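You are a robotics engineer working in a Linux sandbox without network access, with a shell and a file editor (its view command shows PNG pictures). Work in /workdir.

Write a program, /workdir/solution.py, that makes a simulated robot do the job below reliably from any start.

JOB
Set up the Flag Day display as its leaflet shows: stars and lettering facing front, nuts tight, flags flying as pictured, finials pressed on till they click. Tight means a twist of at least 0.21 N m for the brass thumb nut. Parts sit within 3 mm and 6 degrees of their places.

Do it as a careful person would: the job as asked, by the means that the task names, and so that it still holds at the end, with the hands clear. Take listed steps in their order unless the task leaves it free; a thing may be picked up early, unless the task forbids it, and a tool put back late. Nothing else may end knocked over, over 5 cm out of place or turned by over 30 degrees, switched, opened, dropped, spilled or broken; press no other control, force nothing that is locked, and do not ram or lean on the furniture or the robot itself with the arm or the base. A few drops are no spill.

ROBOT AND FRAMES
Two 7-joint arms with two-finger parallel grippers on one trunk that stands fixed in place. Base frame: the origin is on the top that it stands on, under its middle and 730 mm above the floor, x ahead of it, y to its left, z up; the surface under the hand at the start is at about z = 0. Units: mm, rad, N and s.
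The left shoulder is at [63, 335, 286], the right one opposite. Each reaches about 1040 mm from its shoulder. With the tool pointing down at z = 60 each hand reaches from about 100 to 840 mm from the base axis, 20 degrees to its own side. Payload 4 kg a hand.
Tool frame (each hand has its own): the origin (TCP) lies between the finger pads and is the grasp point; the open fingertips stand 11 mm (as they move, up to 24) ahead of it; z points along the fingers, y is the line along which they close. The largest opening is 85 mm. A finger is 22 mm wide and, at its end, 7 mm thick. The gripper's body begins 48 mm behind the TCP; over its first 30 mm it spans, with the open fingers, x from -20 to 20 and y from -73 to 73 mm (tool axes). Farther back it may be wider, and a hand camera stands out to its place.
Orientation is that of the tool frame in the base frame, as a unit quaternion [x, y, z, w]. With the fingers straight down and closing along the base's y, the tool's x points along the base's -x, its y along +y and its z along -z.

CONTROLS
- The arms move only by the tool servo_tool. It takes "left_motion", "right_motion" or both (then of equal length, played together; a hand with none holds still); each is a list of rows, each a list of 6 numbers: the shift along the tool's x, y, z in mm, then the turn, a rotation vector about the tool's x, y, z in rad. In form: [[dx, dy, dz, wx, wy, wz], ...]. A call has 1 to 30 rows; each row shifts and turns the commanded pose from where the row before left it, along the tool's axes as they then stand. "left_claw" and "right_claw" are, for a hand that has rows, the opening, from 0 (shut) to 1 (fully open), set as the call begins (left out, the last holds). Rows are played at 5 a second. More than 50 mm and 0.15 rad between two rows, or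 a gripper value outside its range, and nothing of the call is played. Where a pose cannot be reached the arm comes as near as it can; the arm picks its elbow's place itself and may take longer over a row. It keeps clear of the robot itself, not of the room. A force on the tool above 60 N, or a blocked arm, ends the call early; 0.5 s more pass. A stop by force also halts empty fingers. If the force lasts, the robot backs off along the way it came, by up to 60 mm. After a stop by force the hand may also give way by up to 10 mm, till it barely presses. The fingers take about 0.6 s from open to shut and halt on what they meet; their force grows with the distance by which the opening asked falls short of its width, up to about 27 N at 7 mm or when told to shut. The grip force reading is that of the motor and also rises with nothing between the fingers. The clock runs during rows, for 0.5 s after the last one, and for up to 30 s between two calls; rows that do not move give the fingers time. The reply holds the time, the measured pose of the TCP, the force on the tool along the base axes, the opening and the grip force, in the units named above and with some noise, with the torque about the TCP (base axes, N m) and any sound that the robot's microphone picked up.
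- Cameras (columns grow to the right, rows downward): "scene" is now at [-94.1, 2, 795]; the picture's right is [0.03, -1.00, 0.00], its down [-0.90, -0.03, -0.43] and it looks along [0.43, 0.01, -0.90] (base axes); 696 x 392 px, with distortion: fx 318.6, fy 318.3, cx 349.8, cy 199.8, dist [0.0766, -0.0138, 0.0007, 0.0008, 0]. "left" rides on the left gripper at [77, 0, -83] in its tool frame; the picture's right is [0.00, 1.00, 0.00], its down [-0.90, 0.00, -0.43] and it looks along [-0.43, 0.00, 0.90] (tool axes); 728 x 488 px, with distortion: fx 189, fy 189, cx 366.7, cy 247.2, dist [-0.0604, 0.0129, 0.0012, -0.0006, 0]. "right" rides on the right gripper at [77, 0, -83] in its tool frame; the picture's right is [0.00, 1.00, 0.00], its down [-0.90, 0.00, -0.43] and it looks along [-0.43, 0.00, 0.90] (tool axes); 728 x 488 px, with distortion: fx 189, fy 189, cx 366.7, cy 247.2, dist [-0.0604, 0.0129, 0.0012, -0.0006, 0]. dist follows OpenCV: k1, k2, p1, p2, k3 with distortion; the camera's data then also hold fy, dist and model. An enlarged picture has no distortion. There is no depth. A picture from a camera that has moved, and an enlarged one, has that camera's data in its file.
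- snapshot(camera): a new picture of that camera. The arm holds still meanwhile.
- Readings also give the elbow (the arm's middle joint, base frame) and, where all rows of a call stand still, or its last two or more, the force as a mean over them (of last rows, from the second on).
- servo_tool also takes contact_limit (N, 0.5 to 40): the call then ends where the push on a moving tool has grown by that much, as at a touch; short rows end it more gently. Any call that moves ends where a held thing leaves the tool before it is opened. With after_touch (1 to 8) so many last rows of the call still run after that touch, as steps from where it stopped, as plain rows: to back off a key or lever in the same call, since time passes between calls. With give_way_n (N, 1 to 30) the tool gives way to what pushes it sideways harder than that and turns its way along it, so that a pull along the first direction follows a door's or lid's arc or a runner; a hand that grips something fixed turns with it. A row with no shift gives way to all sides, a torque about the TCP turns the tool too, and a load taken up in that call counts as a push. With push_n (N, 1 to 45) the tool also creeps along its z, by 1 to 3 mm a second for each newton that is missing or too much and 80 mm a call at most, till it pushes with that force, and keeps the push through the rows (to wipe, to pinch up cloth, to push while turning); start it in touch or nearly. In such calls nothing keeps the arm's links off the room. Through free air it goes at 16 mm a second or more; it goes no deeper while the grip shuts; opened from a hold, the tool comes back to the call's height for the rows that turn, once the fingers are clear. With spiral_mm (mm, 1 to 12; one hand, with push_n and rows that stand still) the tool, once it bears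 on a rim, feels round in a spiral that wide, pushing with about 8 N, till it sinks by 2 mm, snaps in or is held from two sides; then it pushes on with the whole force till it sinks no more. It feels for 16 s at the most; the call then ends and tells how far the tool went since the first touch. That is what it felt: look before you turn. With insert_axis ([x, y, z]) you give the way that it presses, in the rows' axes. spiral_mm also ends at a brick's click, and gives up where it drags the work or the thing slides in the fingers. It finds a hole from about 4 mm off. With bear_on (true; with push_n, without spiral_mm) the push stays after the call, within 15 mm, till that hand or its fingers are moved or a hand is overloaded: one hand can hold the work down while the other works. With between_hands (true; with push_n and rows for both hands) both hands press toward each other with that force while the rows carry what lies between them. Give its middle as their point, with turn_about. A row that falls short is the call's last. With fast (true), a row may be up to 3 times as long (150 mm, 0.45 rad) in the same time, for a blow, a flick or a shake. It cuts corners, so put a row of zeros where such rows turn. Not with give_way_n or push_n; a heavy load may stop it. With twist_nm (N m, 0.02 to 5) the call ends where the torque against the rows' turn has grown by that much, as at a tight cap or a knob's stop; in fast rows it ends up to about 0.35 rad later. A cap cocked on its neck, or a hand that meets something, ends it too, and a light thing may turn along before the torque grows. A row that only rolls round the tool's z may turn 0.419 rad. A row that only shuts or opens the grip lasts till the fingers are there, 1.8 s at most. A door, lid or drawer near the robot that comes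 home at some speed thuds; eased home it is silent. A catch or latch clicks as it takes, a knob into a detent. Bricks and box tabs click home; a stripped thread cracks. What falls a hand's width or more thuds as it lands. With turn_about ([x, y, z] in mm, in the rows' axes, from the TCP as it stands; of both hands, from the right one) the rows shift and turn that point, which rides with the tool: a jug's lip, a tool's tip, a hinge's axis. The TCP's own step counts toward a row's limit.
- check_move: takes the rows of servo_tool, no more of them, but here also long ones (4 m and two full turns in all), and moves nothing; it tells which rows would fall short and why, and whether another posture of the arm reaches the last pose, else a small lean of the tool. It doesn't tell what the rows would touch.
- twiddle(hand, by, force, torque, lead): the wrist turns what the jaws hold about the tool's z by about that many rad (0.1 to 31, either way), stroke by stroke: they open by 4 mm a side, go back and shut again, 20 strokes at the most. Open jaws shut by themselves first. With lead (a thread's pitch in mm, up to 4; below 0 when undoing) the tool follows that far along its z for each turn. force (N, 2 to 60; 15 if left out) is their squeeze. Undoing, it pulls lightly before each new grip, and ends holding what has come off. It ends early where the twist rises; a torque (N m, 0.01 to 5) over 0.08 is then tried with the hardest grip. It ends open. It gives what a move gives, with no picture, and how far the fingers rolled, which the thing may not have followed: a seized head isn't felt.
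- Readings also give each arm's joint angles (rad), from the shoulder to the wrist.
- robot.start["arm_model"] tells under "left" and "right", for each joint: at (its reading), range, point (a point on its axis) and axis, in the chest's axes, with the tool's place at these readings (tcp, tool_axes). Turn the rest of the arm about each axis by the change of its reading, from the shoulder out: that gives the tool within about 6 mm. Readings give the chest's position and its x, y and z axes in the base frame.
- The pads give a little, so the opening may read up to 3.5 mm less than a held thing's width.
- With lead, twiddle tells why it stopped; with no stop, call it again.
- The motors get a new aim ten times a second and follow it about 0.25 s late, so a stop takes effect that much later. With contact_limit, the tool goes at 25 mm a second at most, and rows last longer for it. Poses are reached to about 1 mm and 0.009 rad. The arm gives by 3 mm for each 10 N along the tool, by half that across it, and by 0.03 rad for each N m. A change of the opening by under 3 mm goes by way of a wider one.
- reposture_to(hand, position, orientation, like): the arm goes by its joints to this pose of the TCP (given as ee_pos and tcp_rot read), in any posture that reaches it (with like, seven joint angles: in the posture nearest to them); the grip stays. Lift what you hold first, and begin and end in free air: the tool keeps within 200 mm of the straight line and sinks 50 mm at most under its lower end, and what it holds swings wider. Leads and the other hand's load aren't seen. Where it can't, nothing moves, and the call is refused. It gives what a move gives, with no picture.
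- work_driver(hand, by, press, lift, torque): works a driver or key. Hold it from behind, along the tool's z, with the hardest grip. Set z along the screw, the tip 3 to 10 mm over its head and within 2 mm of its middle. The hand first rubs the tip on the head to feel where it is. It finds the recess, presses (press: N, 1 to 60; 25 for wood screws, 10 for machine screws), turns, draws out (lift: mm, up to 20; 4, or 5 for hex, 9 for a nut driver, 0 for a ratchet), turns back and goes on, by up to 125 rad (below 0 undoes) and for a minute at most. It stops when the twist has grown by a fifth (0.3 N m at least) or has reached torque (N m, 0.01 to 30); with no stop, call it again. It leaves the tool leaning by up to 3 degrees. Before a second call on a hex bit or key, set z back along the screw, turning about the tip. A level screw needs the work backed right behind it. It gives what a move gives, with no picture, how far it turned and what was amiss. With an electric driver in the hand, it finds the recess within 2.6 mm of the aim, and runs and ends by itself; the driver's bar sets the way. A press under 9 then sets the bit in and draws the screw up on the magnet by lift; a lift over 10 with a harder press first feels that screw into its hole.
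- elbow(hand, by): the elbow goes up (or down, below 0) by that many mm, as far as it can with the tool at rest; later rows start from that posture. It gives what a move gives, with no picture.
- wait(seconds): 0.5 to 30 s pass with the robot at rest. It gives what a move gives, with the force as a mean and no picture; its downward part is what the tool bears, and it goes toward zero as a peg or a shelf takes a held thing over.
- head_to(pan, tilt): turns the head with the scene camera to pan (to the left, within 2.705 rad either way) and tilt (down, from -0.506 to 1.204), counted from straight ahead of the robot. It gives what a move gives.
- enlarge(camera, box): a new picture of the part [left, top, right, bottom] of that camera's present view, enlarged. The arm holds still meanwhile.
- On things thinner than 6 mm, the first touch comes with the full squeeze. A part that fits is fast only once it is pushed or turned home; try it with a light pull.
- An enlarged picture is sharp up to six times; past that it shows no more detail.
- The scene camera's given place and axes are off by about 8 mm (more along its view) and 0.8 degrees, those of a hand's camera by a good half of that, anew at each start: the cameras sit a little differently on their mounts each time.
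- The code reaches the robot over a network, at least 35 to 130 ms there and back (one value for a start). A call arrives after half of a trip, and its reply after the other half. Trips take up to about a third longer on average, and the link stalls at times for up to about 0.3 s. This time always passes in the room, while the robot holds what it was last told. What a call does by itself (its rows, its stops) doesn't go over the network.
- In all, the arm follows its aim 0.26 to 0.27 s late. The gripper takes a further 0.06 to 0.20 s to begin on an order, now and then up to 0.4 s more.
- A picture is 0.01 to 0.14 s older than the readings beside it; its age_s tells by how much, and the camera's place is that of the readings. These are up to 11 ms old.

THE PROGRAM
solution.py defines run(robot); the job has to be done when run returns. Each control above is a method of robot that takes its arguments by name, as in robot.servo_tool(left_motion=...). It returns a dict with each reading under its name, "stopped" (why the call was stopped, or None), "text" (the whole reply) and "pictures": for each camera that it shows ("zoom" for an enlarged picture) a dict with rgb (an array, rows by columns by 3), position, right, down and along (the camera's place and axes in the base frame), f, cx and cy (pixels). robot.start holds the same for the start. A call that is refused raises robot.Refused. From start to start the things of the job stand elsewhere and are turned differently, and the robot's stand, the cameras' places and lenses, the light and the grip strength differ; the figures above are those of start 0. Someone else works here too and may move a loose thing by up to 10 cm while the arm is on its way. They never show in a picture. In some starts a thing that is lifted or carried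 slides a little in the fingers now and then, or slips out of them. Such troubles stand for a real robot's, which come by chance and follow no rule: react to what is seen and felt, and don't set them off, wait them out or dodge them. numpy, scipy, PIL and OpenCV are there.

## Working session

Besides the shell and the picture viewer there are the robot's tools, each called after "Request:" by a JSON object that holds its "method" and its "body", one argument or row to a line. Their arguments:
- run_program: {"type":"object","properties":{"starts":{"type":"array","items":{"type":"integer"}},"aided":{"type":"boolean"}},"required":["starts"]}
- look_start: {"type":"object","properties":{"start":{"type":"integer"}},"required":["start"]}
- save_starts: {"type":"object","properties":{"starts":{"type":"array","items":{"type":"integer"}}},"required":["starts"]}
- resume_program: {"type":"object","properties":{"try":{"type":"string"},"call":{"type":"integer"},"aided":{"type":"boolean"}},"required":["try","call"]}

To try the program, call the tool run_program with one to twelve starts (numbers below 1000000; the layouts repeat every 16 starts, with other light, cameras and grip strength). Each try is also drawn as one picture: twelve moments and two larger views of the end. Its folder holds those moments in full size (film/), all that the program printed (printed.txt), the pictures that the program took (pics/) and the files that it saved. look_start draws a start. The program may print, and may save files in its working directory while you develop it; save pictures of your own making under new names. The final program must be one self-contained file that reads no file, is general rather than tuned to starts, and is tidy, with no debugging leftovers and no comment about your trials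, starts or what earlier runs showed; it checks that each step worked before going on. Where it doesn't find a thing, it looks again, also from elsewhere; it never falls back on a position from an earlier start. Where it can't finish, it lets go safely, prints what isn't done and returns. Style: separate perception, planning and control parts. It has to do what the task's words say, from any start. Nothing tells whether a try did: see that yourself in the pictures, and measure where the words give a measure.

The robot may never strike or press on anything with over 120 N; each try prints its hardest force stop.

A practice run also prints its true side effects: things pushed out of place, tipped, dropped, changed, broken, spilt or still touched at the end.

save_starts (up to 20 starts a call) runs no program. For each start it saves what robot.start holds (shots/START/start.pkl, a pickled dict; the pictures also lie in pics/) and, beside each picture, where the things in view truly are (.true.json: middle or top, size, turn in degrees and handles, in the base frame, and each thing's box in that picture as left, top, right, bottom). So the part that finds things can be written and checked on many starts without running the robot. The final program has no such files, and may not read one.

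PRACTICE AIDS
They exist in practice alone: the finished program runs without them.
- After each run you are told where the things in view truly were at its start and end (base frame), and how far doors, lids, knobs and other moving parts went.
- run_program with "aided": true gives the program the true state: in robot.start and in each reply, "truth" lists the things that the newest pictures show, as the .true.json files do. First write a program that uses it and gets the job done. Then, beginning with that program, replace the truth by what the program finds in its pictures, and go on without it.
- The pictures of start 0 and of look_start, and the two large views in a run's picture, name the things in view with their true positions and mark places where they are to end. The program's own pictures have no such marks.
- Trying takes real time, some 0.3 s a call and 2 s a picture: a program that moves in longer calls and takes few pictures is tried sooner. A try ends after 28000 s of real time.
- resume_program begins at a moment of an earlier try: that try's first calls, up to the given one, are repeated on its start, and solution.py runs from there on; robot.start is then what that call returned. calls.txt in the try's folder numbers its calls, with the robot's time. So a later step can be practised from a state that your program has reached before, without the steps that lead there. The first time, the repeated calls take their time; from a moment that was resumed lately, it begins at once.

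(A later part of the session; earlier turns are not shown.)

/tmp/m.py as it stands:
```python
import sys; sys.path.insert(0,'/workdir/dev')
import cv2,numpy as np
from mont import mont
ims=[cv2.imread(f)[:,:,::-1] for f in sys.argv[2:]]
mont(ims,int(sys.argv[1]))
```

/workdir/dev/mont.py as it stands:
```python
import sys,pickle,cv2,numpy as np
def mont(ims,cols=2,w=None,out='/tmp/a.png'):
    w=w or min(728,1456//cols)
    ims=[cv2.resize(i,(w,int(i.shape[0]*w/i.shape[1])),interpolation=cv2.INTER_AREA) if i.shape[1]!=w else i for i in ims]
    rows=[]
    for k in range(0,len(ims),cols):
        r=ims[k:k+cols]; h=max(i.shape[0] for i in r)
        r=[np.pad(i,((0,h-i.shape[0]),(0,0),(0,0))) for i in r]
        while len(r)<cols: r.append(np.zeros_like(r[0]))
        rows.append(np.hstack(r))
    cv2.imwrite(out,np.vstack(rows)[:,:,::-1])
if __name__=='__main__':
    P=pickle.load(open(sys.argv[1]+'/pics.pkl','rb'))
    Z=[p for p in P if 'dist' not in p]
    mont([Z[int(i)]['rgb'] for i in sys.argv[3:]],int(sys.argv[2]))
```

```bash
cd /workdir && cat src/b_perception.py
```

```text
# ======================================================================================
# Perception
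# ======================================================================================

def ramp(value, off, on):
    return np.clip((value - off) / (on - off), 0, 1)


# Colour classes, from the logarithms of red/green, blue/green and brightness relative to the table's wood.
COLOURS = {
    "gold": lambda r, b, light: ramp(b, -0.33, -0.55) * ramp(r, 0.7, 0.5),
    "red": lambda r, b, light: ramp(r, 0.35, 0.65),
    "blue": lambda r, b, light: ramp(b, 0.4, 0.6) * ramp(r, 0.2, 0.05) * ramp(light, 0.1, -0.2),
    "iron": lambda r, b, light: ramp(b, 0.05, 0.18) * ramp(b, 0.6, 0.45) * ramp(np.abs(r + 0.15), 0.35, 0.2)
    * ramp(light, -0.2, -0.45),
    "white": lambda r, b, light: ramp(b - r, 0.06, 0.2) * ramp(b, 0.5, 0.38) * ramp(light, -0.7, -0.45)
    * ramp(r, -0.45, -0.3),
}


class View:
    """A picture as a pinhole camera sees it, with that camera's pose."""

    def __init__(self, picture, pose):
        self.rgb, self.pose = np.ascontiguousarray(picture["rgb"]), pose
        self.f, self.centre = picture["f"], np.array([picture["cx"], picture["cy"]])
        if "dist" in picture:
            lens = np.array([[self.f, 0, picture["cx"]], [0, picture["fy"], picture["cy"]], [0, 0, 1]])
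            flat = np.array([[self.f, 0, picture["cx"]], [0, self.f, picture["cy"]], [0, 0, 1]])
            self.rgb = cv2.undistort(self.rgb, lens, np.asarray(picture["dist"], float), None, flat)
        self.size = np.array(self.rgb.shape[1::-1])
        self.smooth = cv2.GaussianBlur(self.rgb.astype(np.float32), (0, 0), 0.8)
        self.wood = None        # the table's colour in this camera
        self.tool = None        # the tool's pose, for a hand camera
        self.screens = []       # boxes that hide what lies behind them
        self._classes = {}

    @property
    def eye(self):
        return self.pose[:3, 3]

    def pinhole(self, local):
        return local[..., :2] / np.maximum(local[..., 2:], 1.0) * self.f + self.centre

    def project(self, points):
        return self.pinhole(carry(inverse(self.pose), points))

    def depth(self, points):
        return carry(inverse(self.pose), points)[..., 2]

    def ground(self, pixel, z):
        """The point at height z that the pixel shows."""
        ray = self.pose[:3, :3] @ np.append((np.asarray(pixel) - self.centre) / self.f, 1.0)
        return self.eye + ray * (z - self.eye[2]) / min(ray[2], -1e-3)

    def within(self, pixels, border=3):
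        return ((pixels >= border) & (pixels < self.size - 1 - border)).all(axis=-1)

    def shows(self, points):
        shown = self.within(self.project(points)) & (self.depth(points) > 10)
        for box in self.screens:
            shown &= ~box.hides(self.eye, points)
        return shown

    def tints(self):
        logs = np.log((self.smooth + 3) / (self.wood + 3)).astype(np.float32)
        return logs[..., 0] - logs[..., 1], logs[..., 2] - logs[..., 1], logs[..., 1]

    def likeness(self, colour):
        if colour not in self._classes:
            self._classes[colour] = COLOURS[colour](*self.tints()).astype(np.float32)
        return self._classes[colour]

    def evidence(self, colour):
        """+1 where a pixel has the colour, -1 where it has not, 0 where the view is blocked."""
        signed = 2 * self.likeness(colour) - 1
        for box in self.screens:
            if self.depth(box.corners()).min() > 5:
                paint(signed, [self.project(box.corners())], 0.0)
        return signed


def sample(image, pixels):
    pixels = np.asarray(pixels, np.float32)
    grid = pixels.reshape(-1, pixels.shape[-2], 2)
    values = cv2.remap(image, grid, None, cv2.INTER_LINEAR, borderMode=cv2.BORDER_CONSTANT)
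    return values.reshape(pixels.shape[:-1] + image.shape[2:])


def paint(image, pixel_sets, value):
    for pixels in pixel_sets:
        hull = cv2.convexHull(np.clip(pixels * 8, -3e5, 3e5).round().astype(np.int32))
        cv2.fillConvexPoly(image, hull, value, shift=3)
    return image


def wood_colour(view):
    """The table's colour: the median of the wood-like pixels in front of the robot."""
    points = np.array(list(product(range(120, 560, 8), range(-350, 350, 8), [0])), float)
    colours = sample(view.smooth, view.project(points[view.shows(points)])) + 1
    red, blue = np.log(colours[:, 0] / colours[:, 1]), np.log(colours[:, 2] / colours[:, 1])
    warmth = np.where((colours[:, 1] > 45) & (red < 0.6), red - blue, 0.0)
    typical = np.percentile(warmth, 75)
    return np.median(colours[np.abs(warmth - typical) < 0.08], axis=0)


# ---- Fitting a shape's edges to pictures ----

def walk(corners, pixels, spacing):
    """Points and directions along a closed polygon, about that many pixels apart."""
    lengths = np.minimum(np.linalg.norm(np.roll(pixels, -1, axis=0) - pixels, axis=1), 1500.0)
    ends = np.cumsum(lengths)
    marks = np.linspace(0, ends[-1], max(20, int(ends[-1] / spacing)), endpoint=False) + 0.01 * ends[-1]
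    marks %= ends[-1] + 1e-9
    side = np.minimum(np.searchsorted(ends, marks), len(ends) - 1)
    steps = (np.roll(corners, -1, axis=0) - corners)[side]
    share = 1 - (ends[side] - marks) / (lengths[side] + 1e-9)
    return corners[side] + steps * np.clip(share, 0, 1)[:, None], unit(steps)


def visible_edges(shape, local, view):
    """Points of the outline and of the holes' rims in the shape's frame, their outward directions in the picture,
    and which of them belong to holes. local is the shape's pose in the camera's frame."""
    def pixels_of(points):
        return view.pinhole(carry(local, points))

    def trace(loop, spacing):
        points, along = walk(loop, pixels_of(loop), spacing)
        tangent = unit(pixels_of(points + 0.05 * along) - pixels_of(points))
        winding = np.sign(cv2.contourArea(pixels_of(loop).astype(np.float32), oriented=True))
        return points, winding * np.c_[tangent[:, 1], -tangent[:, 0]]

    loops = [piece[cv2.convexHull(pixels_of(piece).astype(np.float32), returnPoints=False).ravel()]
             for piece in shape.pieces]
    cover = paint(np.zeros(view.size[::-1], np.uint8), [pixels_of(loop) for loop in loops], 255)
    found = []
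    for loop in loops:
        points, normals = trace(loop, 5.0)
        outer = sample(cover, pixels_of(points) + 2.5 * normals) < 60
        found.append((points[outer], normals[outer], np.zeros(outer.sum(), bool)))
    eye = inverse(local)[:3, 3]
    for rim in shape.holes:
        facing = unit(np.cross(rim[1] - rim[0], rim[2] - rim[1])) @ unit(eye - rim[0])
        if facing > 0.6:
            points, normals = trace(rim, 4.0)
            found.append((points, normals, np.ones(len(points), bool)))
    points, normals, is_hole = (np.concatenate(column) for column in zip(*found))
    shown = view.shows(carry(view.pose @ local, points))
    return points[shown], normals[shown], is_hole[shown]


def find_edges(view, colour, pixels, normals, is_hole, reach, fringe):
    """For each pixel, how far along its normal the picture's edge lies, and whether there is one.
    Colours are judged fringe pixels to either side of the edge, since shiny things mirror their background near it."""
    offsets = np.arange(-reach - 3, reach + 3.01, 0.5)
    line = pixels[:, None] + offsets[None, :, None] * normals[:, None]
    across = np.c_[-normals[:, 1], normals[:, 0]][:, None]
    profile = sum(sample(view.smooth, line + k * across) for k in (-1.2, 0, 1.2)) / 3
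    inside, outside = (sample(view.likeness(colour), line[:, 6:-6] + k * normals[:, None]) for k in (-fringe, fringe))
    change = profile[:, 4:] - profile[:, :-4]
    slope = np.where(is_hole[:, None], np.maximum(change.sum(axis=2), 0) / np.sqrt(3), np.linalg.norm(change, axis=2))
    middle = slope[:, 4:-4]
    peak = (middle >= slope[:, 3:-5]) & (middle >= slope[:, 5:-3]) & (middle > 4)
    fitting = np.where(is_hole[:, None], 1 / (1 + profile[:, :-12].mean(axis=2) / 15), (0.1 + inside) * (1.15 - outside))
    score = peak * np.sqrt(middle) * fitting * np.exp(-0.5 * (offsets[6:-6] / (0.8 * reach)) ** 2)
    rows, best = np.arange(len(pixels)), score.argmax(axis=1)
    before, at, after = (slope[rows, best + 4 + k] for k in (-2, 0, 2))
    fine = np.clip(0.5 * (before - after) / np.minimum(before - 2 * at + after, -1e-6), -0.5, 0.5)
    return offsets[6:-6][best] + fine, (score[rows, best] > 0) & (is_hole | (inside[rows, best] > 0.2))


@dataclass(eq=False)
class Fit:
    values: np.ndarray          # the fitted parameters
    spread: np.ndarray          # their standard errors
    count: int = 0              # the number of points on the visible outline that the pictures confirm
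    total: int = 0              # the number of all its points
    weakest: float = 0.0        # the confirmed share of its least confirmed side
    pose: np.ndarray = None

    @property
    def support(self):
        return self.count / max(self.total, 1)

    @property
    def score(self):
        return 2 * self.count - self.total

    def holds(self, support=0.6, weakest=0.0):
        return self.support >= support and self.weakest >= weakest and self.count >= 15


def weakest_side(normals, confirmed):
    """The least share of confirmed points among the four sides of an outline."""
    angles = np.arctan2(normals[:, 1], normals[:, 0])
    sides = np.round((angles - np.angle(np.exp(4j * angles).sum()) / 4) / (np.pi / 2)).astype(int) % 4
    return min((confirmed[sides == side].mean() for side in range(4) if np.sum(sides == side) >= 3), default=0.0)


@dataclass(eq=False)
class Edges:
    """A shape's visible edge points and where one picture shows them."""
    view: View
    points: np.ndarray
    normals: np.ndarray
    is_hole: np.ndarray
    seen_at: np.ndarray
    found: np.ndarray
    tolerance: np.ndarray

    def misses(self, local):
        return ((self.view.pinhole(carry(local, self.points)) - self.seen_at) * self.normals).sum(axis=1)


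def match_edges(shape, local, view, reach):
    points, normals, is_hole = visible_edges(shape, local, view)
    if not len(points):
        return None
    placed = carry(local, points)
    pixels, per_mm = view.pinhole(placed), view.f / np.median(placed[:, 2])
    span = int(np.clip(max(reach, 0.7) * per_mm, 3, 70))
    offset, found = find_edges(view, shape.colour, pixels, normals, is_hole, span, max(3.0, 0.9 * per_mm))
    return Edges(view, points, normals, is_hole, pixels + offset[:, None] * normals, found, np.full(len(points), span / 6))


def align(shape, views, local_pose, sigma, reach):
    """Finds the parameters for which the shape's edges meet those of the pictures.
    local_pose(values, view) is the shape's pose in the camera's frame; sigma is each parameter's prior spread, and
    reach is how many mm the edges may be off at first."""
    def gather(name):
        return np.concatenate([getattr(edges, name) for edges in matches])

    def misses(trial):
        return np.concatenate([edges.misses(local_pose(trial, edges.view)) for edges in matches])

    sigma = np.asarray(sigma, float)
    free, values = np.flatnonzero(sigma), np.zeros(len(sigma))
    for share in (1.0, 1.0, 0.5, 0.25, 0.0, 0.0, 0.0):
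        matches = [edges for view in views if (edges := match_edges(shape, local_pose(values, view), view, share * reach))]
        if not matches or gather("found").sum() < 8:
            return Fit(values, sigma)
        found, tolerance, on_outline = gather("found"), gather("tolerance"), ~gather("is_hole")
        errors = misses(values)
        slopes = [(misses(values + 1e-4 * sigma * np.eye(len(sigma))[k]) - errors) / 1e-4 for k in free]
        slopes, swell = np.transpose(slopes + [0.5 * on_outline]), 0.0      # blur makes a whole outline swell or shrink
        for loosen in (4, 2, 1, 1, 1):
            weights = found / (1 + (errors / (loosen * tolerance)) ** 2) / (2 * tolerance) ** 2
            normal = slopes.T @ (slopes * weights[:, None]) + np.eye(len(free) + 1)
            step = -np.linalg.solve(normal, slopes.T @ (weights * errors) + np.append(values[free] / sigma[free], swell))
            values[free] += step[:-1] * sigma[free]
            errors, swell = errors + slopes @ step, swell + step[-1]
    spread = sigma.copy()
    spread[free] *= np.sqrt(np.diag(np.linalg.inv(normal)))[:-1]
    confirmed = (found & (np.abs(errors) < 3 * tolerance))[on_outline]
    return Fit(values, spread, int(confirmed.sum()), len(confirmed), weakest_side(gather("normals")[on_outline], confirmed))


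def fit_pose(shape, views, guess, axes, sigma, reach):
    """Refines a pose by shifts along and turns about the given axes."""
    rest = inverse(axes) @ guess
    fit = align(shape, views, lambda values, view: inverse(view.pose) @ axes @ nudge(values) @ rest, sigma, reach)
    fit.pose = axes @ nudge(fit.values) @ rest
    return fit


def fit_on_table(shape, views, guess, reach):
    spin = 0.3 if shape.period or guess[2, 2] < 0.9 else 0.0
    return fit_pose(shape, views, guess, frame(guess[:3, 3]), (30, 30, 0, 0, 0, spin), reach)


def fit_held(shape, view, guess, pads, slack):
    """A part between the fingers, where it can slide, by slack along its own z, and pivot about the pads."""
    closing = view.tool[:3, 1]
    axes = from_axes(pads, (np.cross(closing, guess[:3, 2]), closing, guess[:3, 2]))
    return fit_pose(shape, [view], guess, axes, (2, 0.7, slack, 0.01, 0.06, 0.2 if shape is NUT else 0.005), 6)


def search_held(shape, view, guess, pads, slack):
    """The same, for a part that may have slid or pivoted far."""
    axes = frame(pads, view.tool[:3, :3])
    extent = np.linalg.norm(carry(guess, np.vstack(shape.pieces)) - pads, axis=1).max()
    pivots = np.arange(0, 0.9, min(10 / extent, 0.25))
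    slides = [(0, 0)] if shape in FLAGS.values() else list(product((0, -8, 8), (0, 8)))
    starts = [axes @ nudge((x, 0, z, 0, pivot, 0)) @ inverse(axes) @ guess
              for pivot in sorted({*pivots, *-pivots}, key=abs) for x, z in slides]
    return max((fit_held(shape, view, start, pads, slack) for start in starts), key=lambda fit: fit.score + 30 * fit.weakest)


def fit_mount(views, mount, foot):
    """The camera's true place on the hand and the foot's pose, from pictures of the foot taken from several sides."""
    def local_pose(values, view):
        return inverse(view.tool @ mount @ nudge(values[6:])) @ foot @ nudge(values)

    fit = align(FOOT, views, local_pose, (30, 30, 0, 0, 0, 0.2, 10, 10, 10, 0.03, 0.03, 0.03), 14)
    fit.pose = foot @ nudge(fit.values)
    return fit, mount @ nudge(fit.values[6:])


# ---- Finding things whose place is not known ----

def match_outline(view, signed, shape, pose):
    """Slides the shape's outline over the evidence near that pose.
    Returns the best pose, how many pixels it explains, and how well it is filled and set off from its surroundings."""
    centre = np.vstack(shape.pieces).mean(axis=0)
    for _ in range(2):
        outlines = [view.project(carry(pose, piece)) for piece in shape.pieces]
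        low, high = np.vstack(outlines).min(axis=0), np.vstack(outlines).max(axis=0)
        zoom, rim, slack = 72 / (high - low).max(), 6, 34
        size = np.ceil((high - low) * zoom).astype(int) + 2 * rim + 1
        body = paint(np.zeros(size[::-1], np.float32), [(points - low) * zoom + rim for points in outlines], 1.0)
        halo = cv2.dilate(body, np.ones((2 * rim + 1,) * 2)) - cv2.dilate(body, np.ones((5, 5)))
        warp = np.c_[zoom * np.eye(2), rim + slack - zoom * low]
        patch = cv2.warpAffine(signed, warp, tuple(int(n) for n in size + 2 * slack))
        filled, around = (cv2.matchTemplate(patch, kernel / max(kernel.sum(), 1), cv2.TM_CCORR) for kernel in (body, halo))
        row, column = np.unravel_index((filled - 0.5 * around).argmax(), filled.shape)
        middle = carry(pose, centre)
        moved = view.ground(view.project(middle) + (np.array([column, row]) - slack) / zoom, middle[2])
        pose = shift(*(moved - middle)) @ pose
    return pose, filled[row, column] * body.sum() / zoom ** 2, filled[row, column], -around[row, column]


def find_on_table(view, shapes, allowed=lambda point: True):
    """All things of these shapes, which share a colour, that the view shows lying on the table: (shape, fit) pairs."""
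    signed, found = view.evidence(shapes[0].colour), []
    if shapes[0].colour == "white":
        signed = cv2.morphologyEx(signed, cv2.MORPH_CLOSE, np.ones((5, 5)))
    for _ in range(2):
        count, labels, stats, centres = cv2.connectedComponentsWithStats((signed > 0.2).astype(np.uint8))
        known = len(found)
        for blob in sorted(range(1, count), key=lambda k: -stats[k, cv2.CC_STAT_AREA])[:25]:
            trials = []
            for shape in shapes:
                trials += [(shape, *match_outline(view, signed, shape, pose))
                           for pose in guesses_for(view, shape, centres[blob], stats[blob, cv2.CC_STAT_AREA], allowed)]
            trials = [trial for trial in trials if trial[3] > 0.25 and trial[4] > 0.25]
            for shape, pose, *_ in sorted(trials, key=lambda trial: -trial[2] * (1 + trial[4]))[:2]:
                fit = fit_on_table(shape, [view], pose, 8 if shape.period else 3)
                if fit.holds(0.5):
                    found.append((shape, fit))
                    paint(signed, [view.project(carry(fit.pose, 1.1 * piece)) for piece in shape.pieces], -0.3)
                    break
        if len(found) == known:
            break
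    return found


def guesses_for(view, shape, pixel, area, allowed):
    """Poses of the shape that would give a blob of about that area at that pixel."""
    points = np.vstack(shape.pieces)
    for rest in shape.rests:
        middle = carry(rest, points.mean(axis=0))
        spot = view.ground(pixel, middle[2])
        if area < 12 or not allowed(spot):
            continue
        period = shape.period if rest[2, 2] > 0.9 else 2 * np.pi
        for yaw in np.arange(0, period + 1e-3 * (period == 0), 12 * DEG):
            pose = on_table(spot[0], spot[1], yaw) @ shift(-middle[0], -middle[1]) @ rest
            if view.depth(carry(pose, points)).min() > 20:
                full = cv2.contourArea(cv2.convexHull(view.project(carry(pose, points)).astype(np.float32)))
                if 0.3 < area / max(full, 1) < 3:
                    yield pose


def vote(views, colour, inside, outside, xs, ys):
    """For each shift (x, y) of two point sets, how well the first has the colour and the second has not."""
    grid = np.stack(np.meshgrid(xs, ys, [0.0], indexing="ij"), axis=-1)[:, :, 0]
    score = np.zeros(grid.shape[:2])
    for view in views:
        signed = view.evidence(colour)
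        for points, sign in ((inside, 1), (outside, -1)):
            for point in points:
                score += sign * sample(signed, view.project(grid + point)) / len(points)
    return score / (2 * len(views))


def find_leaflets(view):
    """The poses of the leaflets that lean at the back of the table."""
    lean, found = turn(-LEAFLET_LEAN * X), []
    along, up = np.linspace(-0.95, 0.95, 10) * LEAFLET_HALF, np.linspace(10, 90, 5)
    inside, outside = ([(x, 0, gap) for x in along] + [(side * (LEAFLET_HALF - gap), 0, z) for side in (-1, 1) for z in up]
                       for gap in (6, -9))
    xs, ys, yaws = np.arange(300, 760, 5.0), np.arange(-600, 1100, 8.0), np.arange(-114, -65, 3) * DEG
    scores = np.array([vote([view], "white", carry(turn(yaw * Z) @ lean, inside), carry(turn(yaw * Z) @ lean, outside), xs, ys)
                       for yaw in yaws])
    while scores.max() > 0.45:
        k, i, j = np.unravel_index(scores.argmax(), scores.shape)
        found.append(on_table(xs[i], ys[j], yaws[k]))
        scores[:, :, np.abs(ys - ys[j]) < 2 * LEAFLET_HALF] = 0
    return found


def staff_votes(views, colour, xs, ys):
    """For each spot (x, y), how much it looks as if a staff of that colour stood there in the rack."""
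    heights = np.linspace(RACK_TOP + 5, RACK_FLOOR + STAFF_LENGTH[colour] - 5, 14)
    bare = heights[heights < RACK_FLOOR + STAFF_LENGTH[colour] - BANNER_DROP - BANNER_HEIGHT]
    votes = 0
    for view in views:
        beside = 11 * unit(np.cross(Z, (xs.mean(), ys.mean(), 0) - view.eye))
        flanks = [z * Z + side * beside for z in bare for side in (-1, 1)]
        votes = votes + vote([view], colour, [z * Z for z in heights], flanks, xs, ys) / len(views)
    return votes.astype(np.float32)


def find_rack(views, xs, ys, colours):
    """The pose of the rack, found by its staffs of the given colours, and the votes for a staff in each of its slots."""
    maps = {colour: staff_votes(views, colour, xs, ys) for colour in set(colours)}
    cells = np.stack(np.meshgrid(np.arange(len(ys)), np.arange(len(xs))), axis=-1)
    best = (0.0, None, None)
    for yaw in np.arange(-150, -30, 0.5) * DEG:
        offsets = [carry(turn(yaw * Z), (0, -k * RACK_PITCH, 0))[1::-1] / (xs[1] - xs[0]) for k in range(len(RACK_ORDER))]
        votes = np.array([sample(maps[colour], cells + offset) if colour in maps else np.zeros(cells.shape[:2])
                          for colour, offset in zip(RACK_ORDER, offsets)])
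        total = np.maximum(votes, 0).sum(axis=0)
        i, j = np.unravel_index(total.argmax(), total.shape)
        if total[i, j] > best[0]:
            best = (total[i, j], on_table(xs[i], ys[j], yaw), votes[:, i, j])
    return best[1:]


def fit_staff(shape, views, guess, slack, reach):
    """A staff that stands in a hole, whose place is known to within slack, and that can lean a little."""
    return fit_pose(shape, views, guess, guess @ shift(z=SOCKET_DEPTH / 2), (slack, slack, 0, 0.02, 0.02, 0), reach)


# ---- Which way round things are ----

def brightness_at(views, points):
    """The median brightness at the points, in the views that show them; None if none does."""
    values = [sample(view.smooth, view.project(points))[view.shows(points)].mean(axis=1) for view in views]
    values = np.concatenate(values)
    return np.median(values) if len(values) else None


def face_by_holes(shape, views, pose):
    """The pose or its half turn, whichever puts the shape's holes on dark spots; None if that is not clear."""
    spots = np.array([rim.mean(axis=0) for rim in shape.holes])
    spots = spots[np.abs(spots[:, 1]) > 5]
    options = [pose, pose @ turn(np.pi * Z)]
    light = [brightness_at(views, carry(option, spots)) for option in options]
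    if None in light or min(light) > 0.65 * max(light):
        return None
    return options[int(np.argmin(light))]


def face_by_lettering(views, pose):
    """The plaque's pose or its half turn, whichever has the lettering on the front; None if no face is in sight."""
    face = np.array(list(product(np.linspace(-45, 45, 60), [-3.0], np.linspace(24, 38, 12))))
    options = [pose, pose @ turn(np.pi * Z)]
    sights = [(-option[:3, 1] @ unit(view.eye - option[:3, 3]), k, view) for k, option in enumerate(options)
              for view in views if view.shows(carry(option, face)).mean() > 0.6]
    facing, k, view = max(sights, key=lambda sight: sight[0], default=(0, 0, None))
    if facing < 0.2:
        return None
    points = carry(options[k], face)
    light = sample(view.tints()[2], view.project(points))[view.shows(points)]
    inked = np.percentile(light, 85) - np.percentile(light, 10) > 0.15
    return options[k if inked else 1 - k]


def banner_stripes(shape):
    """Points on the middle lines of a banner's stripes beside and below its canton, and +1 for red, -1 for white."""
    top = STAFF_LENGTH[shape.colour] - BANNER_DROP
    share, stripe = (grid.ravel() for grid in np.meshgrid(np.linspace(0.04, 0.97, 24), np.arange(13)))
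    keep = (share > 0.45) | (stripe > 6)
    share, stripe = share[keep], stripe[keep]
    wave = 1.1 * np.sin(3 * np.pi * share + 0.35)
    points = np.c_[STAFF_RADIUS + share * BANNER_LENGTH, wave, top - (stripe + 0.5) * BANNER_HEIGHT / 13]
    return points, 1.0 - 2 * (stripe % 2)


def find_banner(shape, view, staff):
    """Turns the staff's pose about its axis till the banner's stripes meet those in the picture.
    Returns that pose and how well they agree, from 0 to 1."""
    points, sign = banner_stripes(shape)
    redness, slides = view.tints()[0], np.arange(-2.0, 2.1, 0.5)[:, None, None] * Z

    def agreement(pose):
        shown = view.shows(carry(pose, points))
        seen = sample(redness, view.project(carry(pose, points + slides))) * shown
        seen = (seen - seen.sum(axis=1, keepdims=True) / max(shown.sum(), 1)) * shown
        return (unit(seen) @ unit(sign - sign.mean())).max()

    poses = [staff @ turn(angle * Z) for angle in np.arange(-np.pi, np.pi, 0.5 * DEG)]
    return max(((pose, agreement(pose)) for pose in poses), key=lambda option: option[1])
```

```bash
cd /workdir && cat dev/log.sh; ls runs | tail -5; ls runs/027_start0 | head -30; nproc; free -g; dev/log.sh | grep -vE "^[0-9]+ (repos|enlar)|seen " | sed -n 20,110p | cut -c1-200
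```

```text
#!/bin/bash
# log.sh [from-line-pattern] : shows the newest run's log
d=$(ls -d /workdir/runs/* | tail -1); echo $d
if [ -n "$1" ]; then sed -n "/$1/,\$p" $d/log.txt; else cat $d/log.txt; fi | grep -vE '^[0-9]+ (enlar|snaps|head_)' | cut -c1-${2:-300}
023_start0
024_start0
025_start0
026_start0
027_start0
calls.txt
film
film.png
log.txt
o001.jpg
o002.jpg
o003.jpg
o004.jpg
o005.jpg
o006.jpg
o007.jpg
o008.jpg
o009.jpg
o010.jpg
o011.jpg
o012.jpg
o013.jpg
o014.jpg
o015.jpg
o016.jpg
o017.jpg
o018.jpg
o019.jpg
o020.jpg
o021.jpg
o022.jpg
o023.jpg
o024.jpg
o025.jpg
o026.jpg
2
               total        used        free      shared  buff/cache   available
Mem:               3           0           3           0           0           3
Swap:              0           0           0
239 servo {claw: 0.15} 2r0 r t477 p[360.2 68.0 171.0] F[-0.2 0.6 0.5] w13.0 g0 
240 servo  6r[-28.02 -0.19 -47.33] r t479 p[368.6 104.1 212.9] F[-0.7 0.0 -0.1] w13.0 g0 
* flag fit[sup 0.99/0.86 n 118 v [-0.52 -0.   -1.88] mr [ 4.1 -1.7  0. ] sd [0.07 0.4  1.4 ]] <-0.49 0.06 -1.88 | 0.23 -0.10 1.50> 0.99 @o004
  truth {'name': 'red-staffed tin flag', 'centre': [364.0, 32.0, 81.0], 'size': [82.0, 8.0, 150.0], 'yaw': 80.0, 'tilt': 46, 'foot_top_z': [-1.0, 162.0]}
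  truth {'name': 'red-staffed tin flag', 'centre': [324.0, -170.0, 81.0], 'size': [82.0, 8.0, 150.0], 'yaw': -100.0, 'tilt': 46, 'foot_top_z': [-1.0, 162.0]}
# checkpoint 241
* plan finial of the left red flag right 0.40 <-12.17 0.00 28.59 | 180.00 30.00 180.00>
242 servo {claw: 0.33} 2r0 r t490 p[368.4 104.2 212.8] F[-0.9 0.4 -1.0] w27.7 g0 
244 servo  6r[70.0 0.01 121.24] r t498 p[182.6 -9.0 77.3] F[-0.4 -0.6 0.0] w27.7 g0 
* pick finial of the left red flag <183.90 -48.42 0.00 | 0.00 0.00 -90.00> fit[sup 0.98/0.67 n 100 v [ 0.59 -0.75  0.  ] mr [0. 0. 0.] sd [0.03 0.08 0.  ]] @o005
246 servo {lim: 6.0} 13r[-0.65 0.59 55.38] r t502 p[183.7 -38.4 29.0] F[0.1 0.2 -0.2] w27.7 g0 
247 servo {claw: 0.0} 3r0 r t504 p[183.7 -38.6 29.5] F[0.6 0.8 0.8] w15.7 g27 
248 servo  3r[-7.0 0.0 -12.12] r t505 p[183.3 -37.1 42.6] F[0.5 0.2 -0.8] w15.7 g27 
249 servo  4r[-30.09 -1.2 -51.92] r t506 p[183.7 -38.2 103.2] F[0.2 0.0 -0.2] w15.7 g27 
251 servo  4r[10.06 41.3 42.36] r t515 p[370.2 94.2 193.3] F[0.3 -0.8 1.1] w15.7 g26 
* in hand fit[sup 0.63/0.46 n 92 v [0.38 0.55 0.58] mr [-12.  -33.3   0.1] sd [0.74 0.05 0.27]] @o006
* base fit[sup 0.97/0.88 n 103 v [0.14 0.01 0.  ] mr [4.4 5.1 0. ] sd [0.11 0.38 0.  ]] @o007
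# checkpoint 253
254 servo {lim: 4.0} 5r[7.51 0.01 15.57] r t516 p[367.9 81.9 181.7] F[-0.2 0.2 0.8] w15.7 g27 
255 servo {lim: 3.0} 14r[4.0 -0.1 7.5] r t519 p[367.4 80.4 181.0] F[0.9 0.7 0.6] w15.7 g27  row 8 (right) TOUCH
* enter [0.0, 0.0] <-0.55 0.49 11.49 | -0.21 -0.15 0.10>
256 servo {lim: 3.0} 14r[2.86 -0.53 6.36] r t521 p[367.2 79.7 181.8] F[-0.2 0.7 1.5] w15.7 g27  row 8 (right) TOUCH
* enter [0.47, -0.45] <-0.82 -0.56 11.55 | -0.28 -0.31 0.15>
* in hand fit[sup 0.71/0.58 n 105 v [ 1.39 -0.12  1.  ] mr [ 0.5 37.2 -0.1] sd [0.59 0.04 0.23]] @o008
* base fit[sup 0.97/0.95 n 111 v [-0.08 -0.01  0.  ] mr [-1.5 -2.1  0. ] sd [0.11 0.39 0.  ]] @o009
259 servo {lim: 3.0} 13r[5.41 -0.29 4.8] r t523 p[365.8 79.2 182.2] F[0.8 0.1 0.2] w15.7 g26  row 8 (right) TOUCH
* enter [0.0, 0.0] <-0.33 -0.74 10.96 | -0.02 0.26 -0.29>
260 servo {lim: 3.0} 13r[2.95 0.5 5.79] r t525 p[366.1 79.8 181.4] F[-0.9 0.6 0.3] w15.7 g27  row 7 (right) TOUCH
* enter [0.37, 0.57] <0.19 0.19 10.90 | -0.05 0.12 -0.24>
261 servo {lim: 3.0} 13r[3.94 0.13 5.17] r t528 p[364.6 80.2 181.5] F[0.0 1.5 0.9] w15.7 g27  row 9 (right) TOUCH
* enter [-0.43, 0.78] <-1.30 0.61 11.01 | -0.05 0.12 -0.24>
262 servo {lim: 3.0} 14r[1.94 -0.93 6.45] r t530 p[367.2 79.2 181.9] F[-0.1 0.7 1.2] w15.7 g27  row 8 (right) TOUCH
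* enter [1.14, -0.08] <1.18 -0.73 11.01 | -0.05 0.12 -0.24>
263 servo {lim: 3.0} 14r[4.06 1.19 5.24] r t532 p[365.8 79.8 181.6] F[0.1 -0.4 0.4] w15.7 g27  row 8 (right) TOUCH
* enter [0.27, 1.19] <-0.21 0.10 10.96 | -0.02 0.26 -0.29>
264 servo {lim: 3.0} 13r[3.68 1.12 5.96] r t534 p[365.8 80.8 180.6] F[-0.3 0.8 0.5] w15.7 g27  row 7 (right) TOUCH
* enter [0.7, 1.51] <0.05 1.49 11.00 | -0.05 0.12 -0.24>
265 servo {lim: 3.0} 14r[2.72 -0.55 5.96] r t536 p[366.2 80.5 180.8] F[0.3 1.0 0.8] w15.7 g27  row 7 (right) TOUCH
* enter [1.35, 1.04] <0.41 1.09 11.00 | -0.05 0.12 -0.24>
266 servo {lim: 3.0} 13r[2.48 -1.01 6.1] r t539 p[367.5 80.3 180.7] F[0.6 0.2 1.1] w15.7 g27  row 9 (right) TOUCH
* enter [1.63, 0.58] <1.70 0.84 10.99 | -0.05 0.12 -0.24>
* in hand fit[sup 0.77/0.67 n 112 v [0.2  0.07 0.91] mr [ 2.4 12.9 -0. ] sd [0.62 0.04 0.2 ]] @o010
* base fit[sup 0.97/0.97 n 114 v [-0.05 -0.01  0.  ] mr [1.6 4.9 0. ] sd [0.11 0.39 0.  ]] @o011
269 servo {lim: 3.0} 13r[4.7 0.01 4.83] r t541 p[365.5 80.7 180.6] F[-0.3 0.3 0.7] w15.7 g26  row 7 (right) TOUCH
* enter [0.0, 0.0] <-0.21 0.96 10.93 | 0.15 -0.13 -0.12>
270 servo {lim: 3.0} 13r[3.19 -0.74 5.51] r t543 p[366.0 80.0 181.1] F[-0.2 -0.3 1.1] w15.7 g27  row 7 (right) TOUCH
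* enter [0.1, -0.68] <0.19 0.05 10.87 | 0.15 -0.13 -0.12>
271 servo {lim: 3.0} 13r[3.58 -1.02 5.27] r t545 p[366.0 79.1 181.8] F[-0.4 1.1 0.8] w15.7 g27  row 8 (right) TOUCH
* enter [-0.36, -0.96] <0.06 -0.99 10.71 | 0.29 -0.13 -0.07>
272 servo {lim: 3.0} 13r[3.64 0.29 5.07] r t548 p[365.5 79.2 181.8] F[0.0 1.0 0.5] w15.7 g27  row 9 (right) TOUCH
* enter [-0.88, -0.61] <-0.43 -0.85 10.70 | 0.29 -0.13 -0.07>
273 servo {lim: 3.0} 13r[3.7 0.82 5.03] r t550 p[364.5 79.9 181.7] F[0.5 1.4 0.7] w15.7 g27  row 7 (right) TOUCH
* enter [-0.95, -0.08] <-1.41 -0.21 10.96 | 0.19 -0.12 -0.11>
274 servo {lim: 3.0} 13r[1.7 0.01 6.53] r t552 p[365.4 79.7 181.5] F[-0.3 1.6 0.1] w15.7 g26  row 7 (right) TOUCH
* enter [0.95, -0.01] <-0.48 -0.34 10.83 | 0.19 -0.12 -0.11>
275 servo {lim: 3.0} 13r[1.76 0.08 6.67] r t554 p[367.7 80.2 180.9] F[0.2 0.4 0.3] w15.7 g27  row 7 (right) TOUCH
* enter [1.17, 0.06] <1.88 0.12 11.14 | 0.19 -0.12 -0.11>
276 servo {lim: 3.0} 14r[3.65 0.15 5.48] r t556 p[366.9 80.3 180.5] F[0.0 0.2 0.7] w15.7 g26  row 7 (right) TOUCH
* enter [0.85, 0.27] <1.19 0.64 10.81 | 0.29 -0.13 -0.07>
277 servo {lim: 3.0} 13r[3.1 -1.08 5.47] r t558 p[368.3 79.4 181.3] F[-0.6 1.4 1.5] w15.7 g27  row 9 (right) TOUCH
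* enter [1.01, -0.75] <2.41 -0.75 10.95 | 0.29 -0.13 -0.07>
278 servo {lim: 3.0} 13r[3.42 -0.04 5.42] r t560 p[368.1 79.7 181.0] F[0.0 1.4 -0.5] w15.7 g27  row 7 (right) TOUCH
* enter [0.87, -0.74] <2.27 -0.30 10.93 | 0.29 -0.13 -0.07>
279 servo {lim: 3.0} 13r[3.69 -0.07 5.26] r t562 p[368.0 79.6 181.1] F[-0.1 0.2 0.3] w15.7 g27  row 8 (right) TOUCH
* enter [0.56, -0.77] <2.15 -0.43 10.91 | 0.29 -0.13 -0.07>
280 servo {lim: 3.0} 13r[3.78 -0.08 5.2] r t564 p[367.6 79.6 181.3] F[0.5 1.0 0.5] w15.7 g27  row 8 (right) TOUCH
* enter [0.44, -0.78] <1.72 -0.51 10.98 | 0.29 -0.13 -0.07>
281 servo {lim: 3.0} 14r[5.39 1.31 4.25] r t567 p[365.3 80.4 181.1] F[-0.5 1.2 0.8] w15.7 g27  row 9 (right) TOUCH
* enter [-1.43, 0.61] <-0.50 0.43 11.03 | 0.15 -0.13 -0.12>
282 servo {lim: 3.0} 14r[1.81 -1.43 6.44] r t569 p[366.5 79.5 181.6] F[0.5 0.0 1.1] w15.7 g27  row 8 (right) TOUCH
* enter [0.34, -0.76] <0.58 -0.64 10.94 | 0.29 -0.13 -0.07>
* setback while seating: the finial of the left red flag does not go in
283 servo {lim: 10.0} 5r[-9.7 0.05 -16.41] r t571 p[369.1 93.5 194.2] F[-0.2 0.2 -0.5] w15.7 g27 
284 servo  2r[0.18 0.89 -0.12] r t572 p[369.8 94.2 193.3] F[-0.2 -0.1 0.2] w15.7 g27 
* in hand fit[sup 0.71/0.52 n 106 v [-0.75 -0.04  0.37] mr [ 0.1 -0.9 -0. ] sd [0.67 0.05 0.22]] @o012
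* base fit[sup 0.97/0.95 n 125 v [0.02 0.04 0.  ] mr [-10.9  -2.4   0. ] sd [0.11 0.38 0.  ]] @o013
# checkpoint 286
287 servo {lim: 4.0} 5r[10.04 0.01 14.39] r t574 p[366.4 81.5 182.9] F[0.1 0.2 -0.2] w15.7 g27 
288 servo {lim: 3.0} 15r[4.37 -0.08 7.29] r t576 p[365.1 80.2 181.0] F[0.6 0.8 0.9] w15.7 g27  row 9 (right) TOUCH
* enter [0.0, 0.0] <0.28 0.24 11.23 | 0.04 0.19 0.23>
289 servo {lim: 3.0} 14r[3.95 -0.58 5.54] r t578 p[363.8 79.5 182.0] F[0.0 1.1 0.4] w15.7 g27  row 8 (right) TOUCH
* enter [-0.54, -0.52] <-1.19 -0.77 11.23 | 0.04 0.19 0.23>
* in hand fit[sup 0.75/0.63 n 110 v [0.88 0.06 0.84] mr [ 2.1  7.9 -0.1] sd [0.61 0.04 0.2 ]] @o014
* base fit[sup 0.98/0.98 n 114 v [-0.15 -0.03  0.  ] mr [-0.9 -0.4  0. ] sd [0.12 0.39 0.  ]] @o015
292 servo {lim: 3.0} 13r[3.89 0.27 5.17] r t581 p[364.3 79.8 181.4] F[1.0 0.6 -0.3] w15.7 g28  row 8 (right) TOUCH
* enter [0.0, 0.0] <0.64 0.01 10.82 | 0.07 0.07 0.20>
293 servo {lim: 3.0} 13r[3.91 -0.05 5.03] r t583 p[363.3 79.4 182.1] F[0.0 1.1 0.0] w15.7 g27  row 8 (right) TOUCH
* enter [-0.72, -0.0] <-0.48 -0.62 10.88 | 0.07 0.07 0.20>
294 servo {lim: 3.0} 13r[3.15 0.56 5.6] r t585 p[363.6 80.1 181.6] F[1.3 0.1 0.6] w15.7 g27  row 8 (right) TOUCH
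* enter [-0.49, 0.6] <-0.09 0.18 11.07 | 0.07 0.07 0.20>
295 servo {lim: 3.0} 14r[3.71 0.9 5.6] r t587 p[362.6 81.4 180.3] F[1.0 0.9 0.7] w15.7 g26  row 7 (right) TOUCH
```

```bash
cd /workdir && dev/log.sh | grep -vE "^[0-9]+ (repos|enlar|servo  )|seen |lim: 3.0" | sed -n '/checkpoint 286/,$p' | awk 'NR>8' | cut -c1-190 | grep -v "servo {claw: 1" | head -150
```

```text
* enter [-0.49, 0.6] <-0.09 0.18 11.07 | 0.07 0.07 0.20>
* enter [-0.92, 1.06] <-0.82 2.13 10.94 | 0.07 0.07 0.20>
* enter [-0.68, 0.79] <0.16 1.79 10.87 | 0.07 0.07 0.20>
* enter [-1.17, 0.43] <-0.11 1.18 10.77 | 0.07 0.07 0.20>
* enter [-1.47, -0.05] <-0.65 0.17 5.40 | 0.07 0.07 0.20>
299 servo {lim: 11.0} 14r[3.69 -0.01 8.88] r t598 p[361.7 72.0 174.6] F[0.4 5.6 7.6] w15.7 g27  heard=snap
* pressed 11.00 <-0.25 -0.29 0.31 | 0.35 -0.33 0.28>
300 servo {claw: 0.25} 2r0 r t600 p[361.6 71.9 174.8] F[-0.2 -0.3 0.1] w20.8 g0 
* inspect finial of the left red flag <370.21 51.82 150.64 | -45.01 11.70 -0.57> fit[sup 0.84/0.77 n 95 v [-0.36  0.61 -0.41] mr [-5.   6.4  0. ] sd [0.49 0.07 0.46]] @o016
  truth {'name': 'gilt finial', 'centre': [370.0, 65.0, 164.0], 'size': [16.0, 16.0, 34.0], 'yaw': -111.0, 'tilt': 46, 'foot_top_z': [145.0, 182.0]}
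# checkpoint 302
* plan finial of the right red flag right 0.23 <-3.30 0.00 28.85 | 180.00 15.00 180.00>
303 servo {claw: 0.33} 2r0 r t609 p[371.1 108.2 207.6] F[-1.2 -0.1 -0.2] w28.4 g0 
* pick finial of the right red flag <201.54 -90.97 0.00 | 0.00 0.00 -120.00> fit[sup 0.98/0.94 n 92 v [ 0.5  -0.86  0.  ] mr [0. 0. 0.] sd [0.04 0.05 0.  ]] @o017
308 servo {lim: 6.0} 13r[-0.47 0.87 55.13] r t624 p[203.8 -89.8 28.1] F[-1.1 0.2 -0.7] w28.4 g0 
309 servo {claw: 0.0} 3r0 r t625 p[204.0 -89.3 27.7] F[-0.7 -0.3 0.6] w15.6 g27 
* in hand fit[sup 0.53/0.38 n 75 v [ 1.32  0.47 -0.11] mr [ 4.1 37.8 -0.1] sd [0.81 0.05 0.67]] @o018
* base fit[sup 0.79/0.67 n 48 v [0.04 0.03 0.  ] mr [-15.9  -0.9   0. ] sd [0.08 0.39 0.  ]] @o019
# checkpoint 315
316 servo {lim: 4.0} 5r[9.19 -0.5 15.26] r t637 p[318.3 -219.0 180.4] F[-0.4 0.4 0.4] w15.6 g27 
* enter [0.0, 0.0] <-0.81 0.33 4.79 | 0.17 0.32 0.08>
318 servo {lim: 11.0} 13r[2.8 0.04 9.08] r t644 p[320.9 -209.9 170.2] F[0.8 -0.4 0.5] w15.6 g27  row 13 (right) TOUCH heard=snap
* pressed 11.00 <0.02 0.65 -0.95 | 0.19 0.37 -0.02>
319 servo {claw: 0.25} 2r0 r t645 p[320.9 -209.9 170.2] F[0.4 -0.8 -0.3] w21.3 g0 
* inspect finial of the right red flag <319.77 -189.99 151.82 | -45.95 -0.63 168.46> fit[sup 0.75/0.57 n 53 v [-0.1   0.21 -1.67] mr [-8.  -2.4  0. ] sd [0.53 0.1  0.74]] @o020
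  truth {'name': 'gilt finial', 'centre': [319.0, -202.0, 164.0], 'size': [16.0, 16.0, 34.0], 'yaw': 117.0, 'tilt': 46, 'foot_top_z': [144.0, 183.0]}
# checkpoint 321
* plan finial of the left blue flag right 0.05 <-0.00 0.00 27.35 | 180.00 0.00 180.00>
322 servo {claw: 0.33} 2r0 r t653 p[310.3 -249.8 209.6] F[-0.4 -0.4 -0.7] w28.3 g0 
* pick finial of the left blue flag <220.41 72.97 0.00 | 0.00 0.00 -105.00> fit[sup 0.92/0.73 n 76 v [ 0.01 -0.47  0.  ] mr [0. 0. 0.] sd [0.04 0.05 0.  ]] @o021
327 servo {lim: 6.0} 13r[-0.45 0.13 55.0] r t665 p[219.4 73.1 27.7] F[-0.5 0.3 -0.1] w28.1 g0 
328 servo {claw: 0.0} 3r0 r t667 p[219.5 73.2 27.9] F[-0.3 -0.1 -0.1] w15.6 g26 
* in hand fit[sup 0.52/0.31 n 62 v [ 1.22  0.45 -0.84] mr [-7.4 12.5 -0.1] sd [0.77 0.06 1.02]] @o022
* base fit[sup 0.78/0.70 n 53 v [ 0.02 -0.15  0.  ] mr [18.9 -0.2  0. ] sd [0.4  0.15 0.  ]] @o023
# checkpoint 334
335 servo {lim: 4.0} 5r[1.49 3.07 16.18] r t677 p[381.6 17.5 240.4] F[0.0 1.1 0.0] w15.6 g27 
* enter [0.0, 0.0] <-0.11 -0.00 9.42 | 0.22 -0.02 -0.19>
* enter [0.66, 0.0] <0.98 0.03 4.99 | 0.22 -0.02 -0.19>
338 servo {lim: 11.0} 13r[0.77 -0.07 9.49] r t686 p[381.5 14.4 228.0] F[0.8 3.8 8.6] w15.6 g27 
* pressed 11.00 <-1.51 0.38 -0.01 | 0.35 0.33 -0.12>
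339 servo {lim: 18.0} 2r[-0.0 -0.0 0.0] r t687 p[381.5 14.4 228.0] F[1.3 3.5 8.6] w15.6 g26 
* pressed 18.00 <-1.51 0.38 -0.01 | 0.35 0.33 -0.12>
340 servo {claw: 0.25} 2r0 r t688 p[381.5 14.4 228.0] F[0.2 -0.5 -0.1] w21.4 g0 
342 servo {claw: 0.0} 3r0 r t692 p[385.5 25.4 264.9] F[0.2 0.7 0.7] w0.0 g19 
343 servo {lim: 22.0} 29r[0.27 0.25 22.0] r t698 p[383.9 21.9 256.2] F[0.3 1.2 1.6] w0.0 g19  row 29 (right) TOUCH heard=snap
344 servo {claw: 0.25} 2r0 r t699 p[383.9 22.2 256.0] F[1.2 0.7 2.5] w20.8 g0 
* inspect finial of the left blue flag <378.02 0.22 203.07 | 0.15 -23.96 -105.54> fit[sup 0.00/0.00 n 0 v [0.18 0.46 2.25] mr [-9.   4.1  0. ] sd [0.6 0.6 4. ]] @o024
  truth {'name': 'gilt finial', 'centre': [372.0, 9.0, 218.0], 'size': [16.0, 16.0, 34.0], 'yaw': -155.0, 'tilt': 24, 'foot_top_z': [198.0, 238.0]}
  truth {'name': 'gilt finial', 'centre': [369.0, 65.0, 163.0], 'size': [16.0, 16.0, 34.0], 'yaw': -108.0, 'tilt': 46, 'foot_top_z': [145.0, 181.0]}
347 servo {claw: 0.3} 2r0 r t702 p[388.3 42.7 306.1] F[0.2 -0.5 -0.6] w26.0 g0 
348 servo {lim: 10.0} 9r[-0.49 -0.46 -39.99] r t704 p[389.4 52.4 330.4] F[-0.4 0.2 -0.6] w26.0 g0  right hand out of reach approached as far as the arm can=row 6 (row 6: joint 6 at its end (
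# checkpoint 348
* plan finial of the right blue flag right 0.06 <-0.00 0.00 27.35 | 180.00 0.00 180.00>
395 servo {claw: 0.33} 2r0 r t782 p[189.7 -233.9 247.1] F[0.5 0.0 0.0] w27.4 g0 
* pick finial of the right blue flag <206.54 5.54 0.00 | 0.00 0.00 -120.00> fit[sup 0.89/0.67 n 73 v [-0.31 -0.77  0.  ] mr [0. 0. 0.] sd [0.05 0.05 0.  ]] @o025
399 servo {lim: 6.0} 13r[-0.82 0.11 55.0] r t793 p[205.3 5.3 27.1] F[-0.1 0.2 0.4] w27.4 g0 
400 servo {claw: 0.0} 3r0 r t795 p[205.2 5.6 27.0] F[0.0 0.2 0.1] w15.4 g27 
* in hand fit[sup 0.53/0.28 n 65 v [ 0.35  0.46 -0.5 ] mr [-5.1  6.6 -0. ] sd [0.74 0.08 1.  ]] @o026
* base fit[sup 0.78/0.68 n 47 v [0.08 0.06 0.  ] mr [-27.9   1.4   0. ] sd [0.1  0.39 0.  ]] @o027
# checkpoint 406
407 servo {lim: 4.0} 5r[5.77 -0.24 16.51] r t804 p[344.4 -163.5 240.7] F[-0.3 0.2 0.4] w15.4 g27 
* enter [0.0, 0.0] <-0.55 0.26 9.56 | -0.05 0.28 -0.07>
* enter [0.67, -0.33] <0.12 0.19 5.26 | -0.05 0.28 -0.07>
410 servo {lim: 11.0} 13r[0.74 0.28 9.5] r t813 p[346.9 -157.2 228.1] F[-0.3 -2.8 7.0] w15.4 g27 
* pressed 11.00 <-1.10 -0.11 -0.23 | -0.06 0.40 -0.04>
411 servo {lim: 18.0} 2r[0.0 -0.0 0.0] r t814 p[346.9 -157.2 228.1] F[-1.3 -3.6 6.9] w15.4 g27 
* pressed 18.00 <-1.10 -0.11 -0.23 | -0.06 0.40 -0.04>
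412 servo {claw: 0.25} 2r0 r t816 p[346.8 -157.4 228.3] F[0.0 -1.3 -0.8] w21.2 g0 
414 servo {claw: 0.0} 3r0 r t819 p[342.3 -173.5 264.0] F[-0.3 0.1 0.4] w0.0 g20 
415 servo {lim: 22.0} 29r[0.76 -0.08 21.99] r t825 p[344.9 -168.6 256.0] F[0.7 -0.5 2.2] w0.0 g20  row 28 (right) TOUCH heard=snap
416 servo {claw: 0.25} 2r0 r t826 p[343.4 -168.7 255.1] F[-0.1 -0.3 -0.5] w20.9 g0 
* inspect finial of the right blue flag <346.82 -146.52 202.95 | -24.05 -0.34 171.21> fit[sup 0.48/0.23 n 30 v [ 0.18  0.82 -2.  ] mr [ -5.9 -14.3   0. ] sd [0.48 0.13 1.24]] @o028
  truth {'name': 'gilt finial', 'centre': [347.0, -154.0, 218.0], 'size': [16.0, 16.0, 34.0], 'yaw': 102.0, 'tilt': 24, 'foot_top_z': [198.0, 238.0]}
  truth {'name': 'gilt finial', 'centre': [320.0, -202.0, 164.0], 'size': [16.0, 16.0, 34.0], 'yaw': 118.0, 'tilt': 46, 'foot_top_z': [144.0, 183.0]}
# checkpoint 418
* plan finial of the white flag right 0.08 <-6.30 0.00 28.85 | 180.00 15.00 180.00>
419 servo {claw: 0.33} 2r0 r t832 p[337.7 -190.9 305.3] F[0.2 -0.7 -0.2] w28.1 g0 
* pick finial of the white flag <230.10 -44.52 0.00 | 0.00 0.00 -120.00> fit[sup 0.98/0.93 n 92 v [ 0.28 -0.84  0.  ] mr [0. 0. 0.] sd [0.04 0.05 0.  ]] @o029
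424 servo {lim: 6.0} 13r[-0.57 0.66 55.15] r t842 p[235.4 -39.2 27.2] F[-0.6 0.5 0.5] w28.1 g0 
425 servo {claw: 0.0} 3r0 r t843 p[235.4 -39.1 27.4] F[-0.4 0.5 0.8] w15.5 g27 
* in hand fit[sup 0.59/0.47 n 79 v [ 0.99  0.38 -0.16] mr [-7.8  9.4  0. ] sd [0.87 0.06 0.61]] @o030
* base fit[sup 1.00/1.00 n 115 v [-0.02  0.18  0.  ] mr [-24.8  -1.    0. ] sd [0.39 0.07 0.  ]] @o031
# checkpoint 431
432 servo {lim: 4.0} 5r[5.75 4.64 15.97] r t853 p[378.5 -73.7 274.0] F[-0.2 0.3 0.0] w15.5 g27 
* enter [0.0, 0.0] <0.03 0.47 4.14 | 0.04 0.07 -0.12>
434 servo {lim: 11.0} 13r[2.54 -0.07 9.15] r t860 p[378.9 -73.3 260.8] F[-0.3 -0.3 10.3] w15.5 g27  heard=snap
* pressed 11.00 <0.05 0.53 -0.57 | -0.06 0.15 -0.05>
435 servo {claw: 0.25} 2r0 r t861 p[378.7 -73.3 260.9] F[0.5 0.0 0.2] w21.4 g0 
* inspect finial of the white flag <376.89 -81.10 233.56 | -1.42 1.94 -99.25> fit[sup 0.79/0.62 n 79 v [ 0.13  0.19 -0.19] mr [ -4.5 -11.5   0. ] sd [0.5  0.09 0.66]] @o032
  truth {'name': 'gilt finial', 'centre': [373.0, 9.0, 218.0], 'size': [16.0, 16.0, 34.0], 'yaw': -156.0, 'tilt': 24, 'foot_top_z': [198.0, 238.0]}
  truth {'name': 'gilt finial', 'centre': [347.0, -154.0, 218.0], 'size': [16.0, 16.0, 34.0], 'yaw': 103.0, 'tilt': 24, 'foot_top_z': [198.0, 238.0]}
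  truth {'name': 'gilt finial', 'centre': [377.0, -81.0, 250.0], 'size': [16.0, 16.0, 34.0], 'yaw': -129.0, 'tilt': 2, 'foot_top_z': [233.0, 268.0]}
# checkpoint 437
* SETBACK no part for the finial of the left blue flag is in sight
# checkpoint 491
* SETBACK no part for the finial of the left blue flag is in sight
# checkpoint 544
* SETBACK no part for the finial of the left blue flag is in sight
# checkpoint 597
* SETBACK no part for the finial of the left blue flag is in sight
# checkpoint 650
* SETBACK no part for the finial of the left blue flag is in sight
# checkpoint 703
* SETBACK no part for the finial of the left blue flag is in sight
Traceback (most recent call last):
  File "solution.py", line 2141, in run
    _N[0] = int(RESUME.split('_')[-1][:-4]); experiment(_restore(spy, RESUME))
                                             ~~~~~~~~~~^^^^^^^^^^^^^^^^^^^^^^^
  File "solution.py", line 2152, in experiment
    job.do_all()
    ~~~~~~~~~~^^
  File "solution.py", line 2035, in do_all
    self.persist(lambda: self.do_one_of(todo))
    ~~~~~~~~~~~~^^^^^^^^^^^^^^^^^^^^^^^^^^^^^^
  File "solution.py", line 2001, in persist
    return action()
  File "solution.py", line 2035, in <lambda>
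    self.persist(lambda: self.do_one_of(todo))
                         ~~~~~~~~~~~~~~^^^^^^
  File "solution.py", line 2017, in do_one_of
    raise Setback(f"no part for the {steps[0].name} is in sight")
<run_path>.Setback: no part for the finial of the left blue flag is in sight
END real 1303 s
```

```bash
cd /workdir/runs/027_start0 && python3 /tmp/m.py 3 o007.jpg o015.jpg o016.jpg o026.jpg o027.jpg o028.jpg o030.jpg o031.jpg o032.jpg; ls film; ls pics | wc -l
```

```text
00_395s.png
01_441s.png
02_517s.png
03_576s.png
04_644s.png
05_715s.png
06_838s.png
07_929s.png
08_1035s.png
09_1149s.png
10_1342s.png
11_1432s.png
318
```

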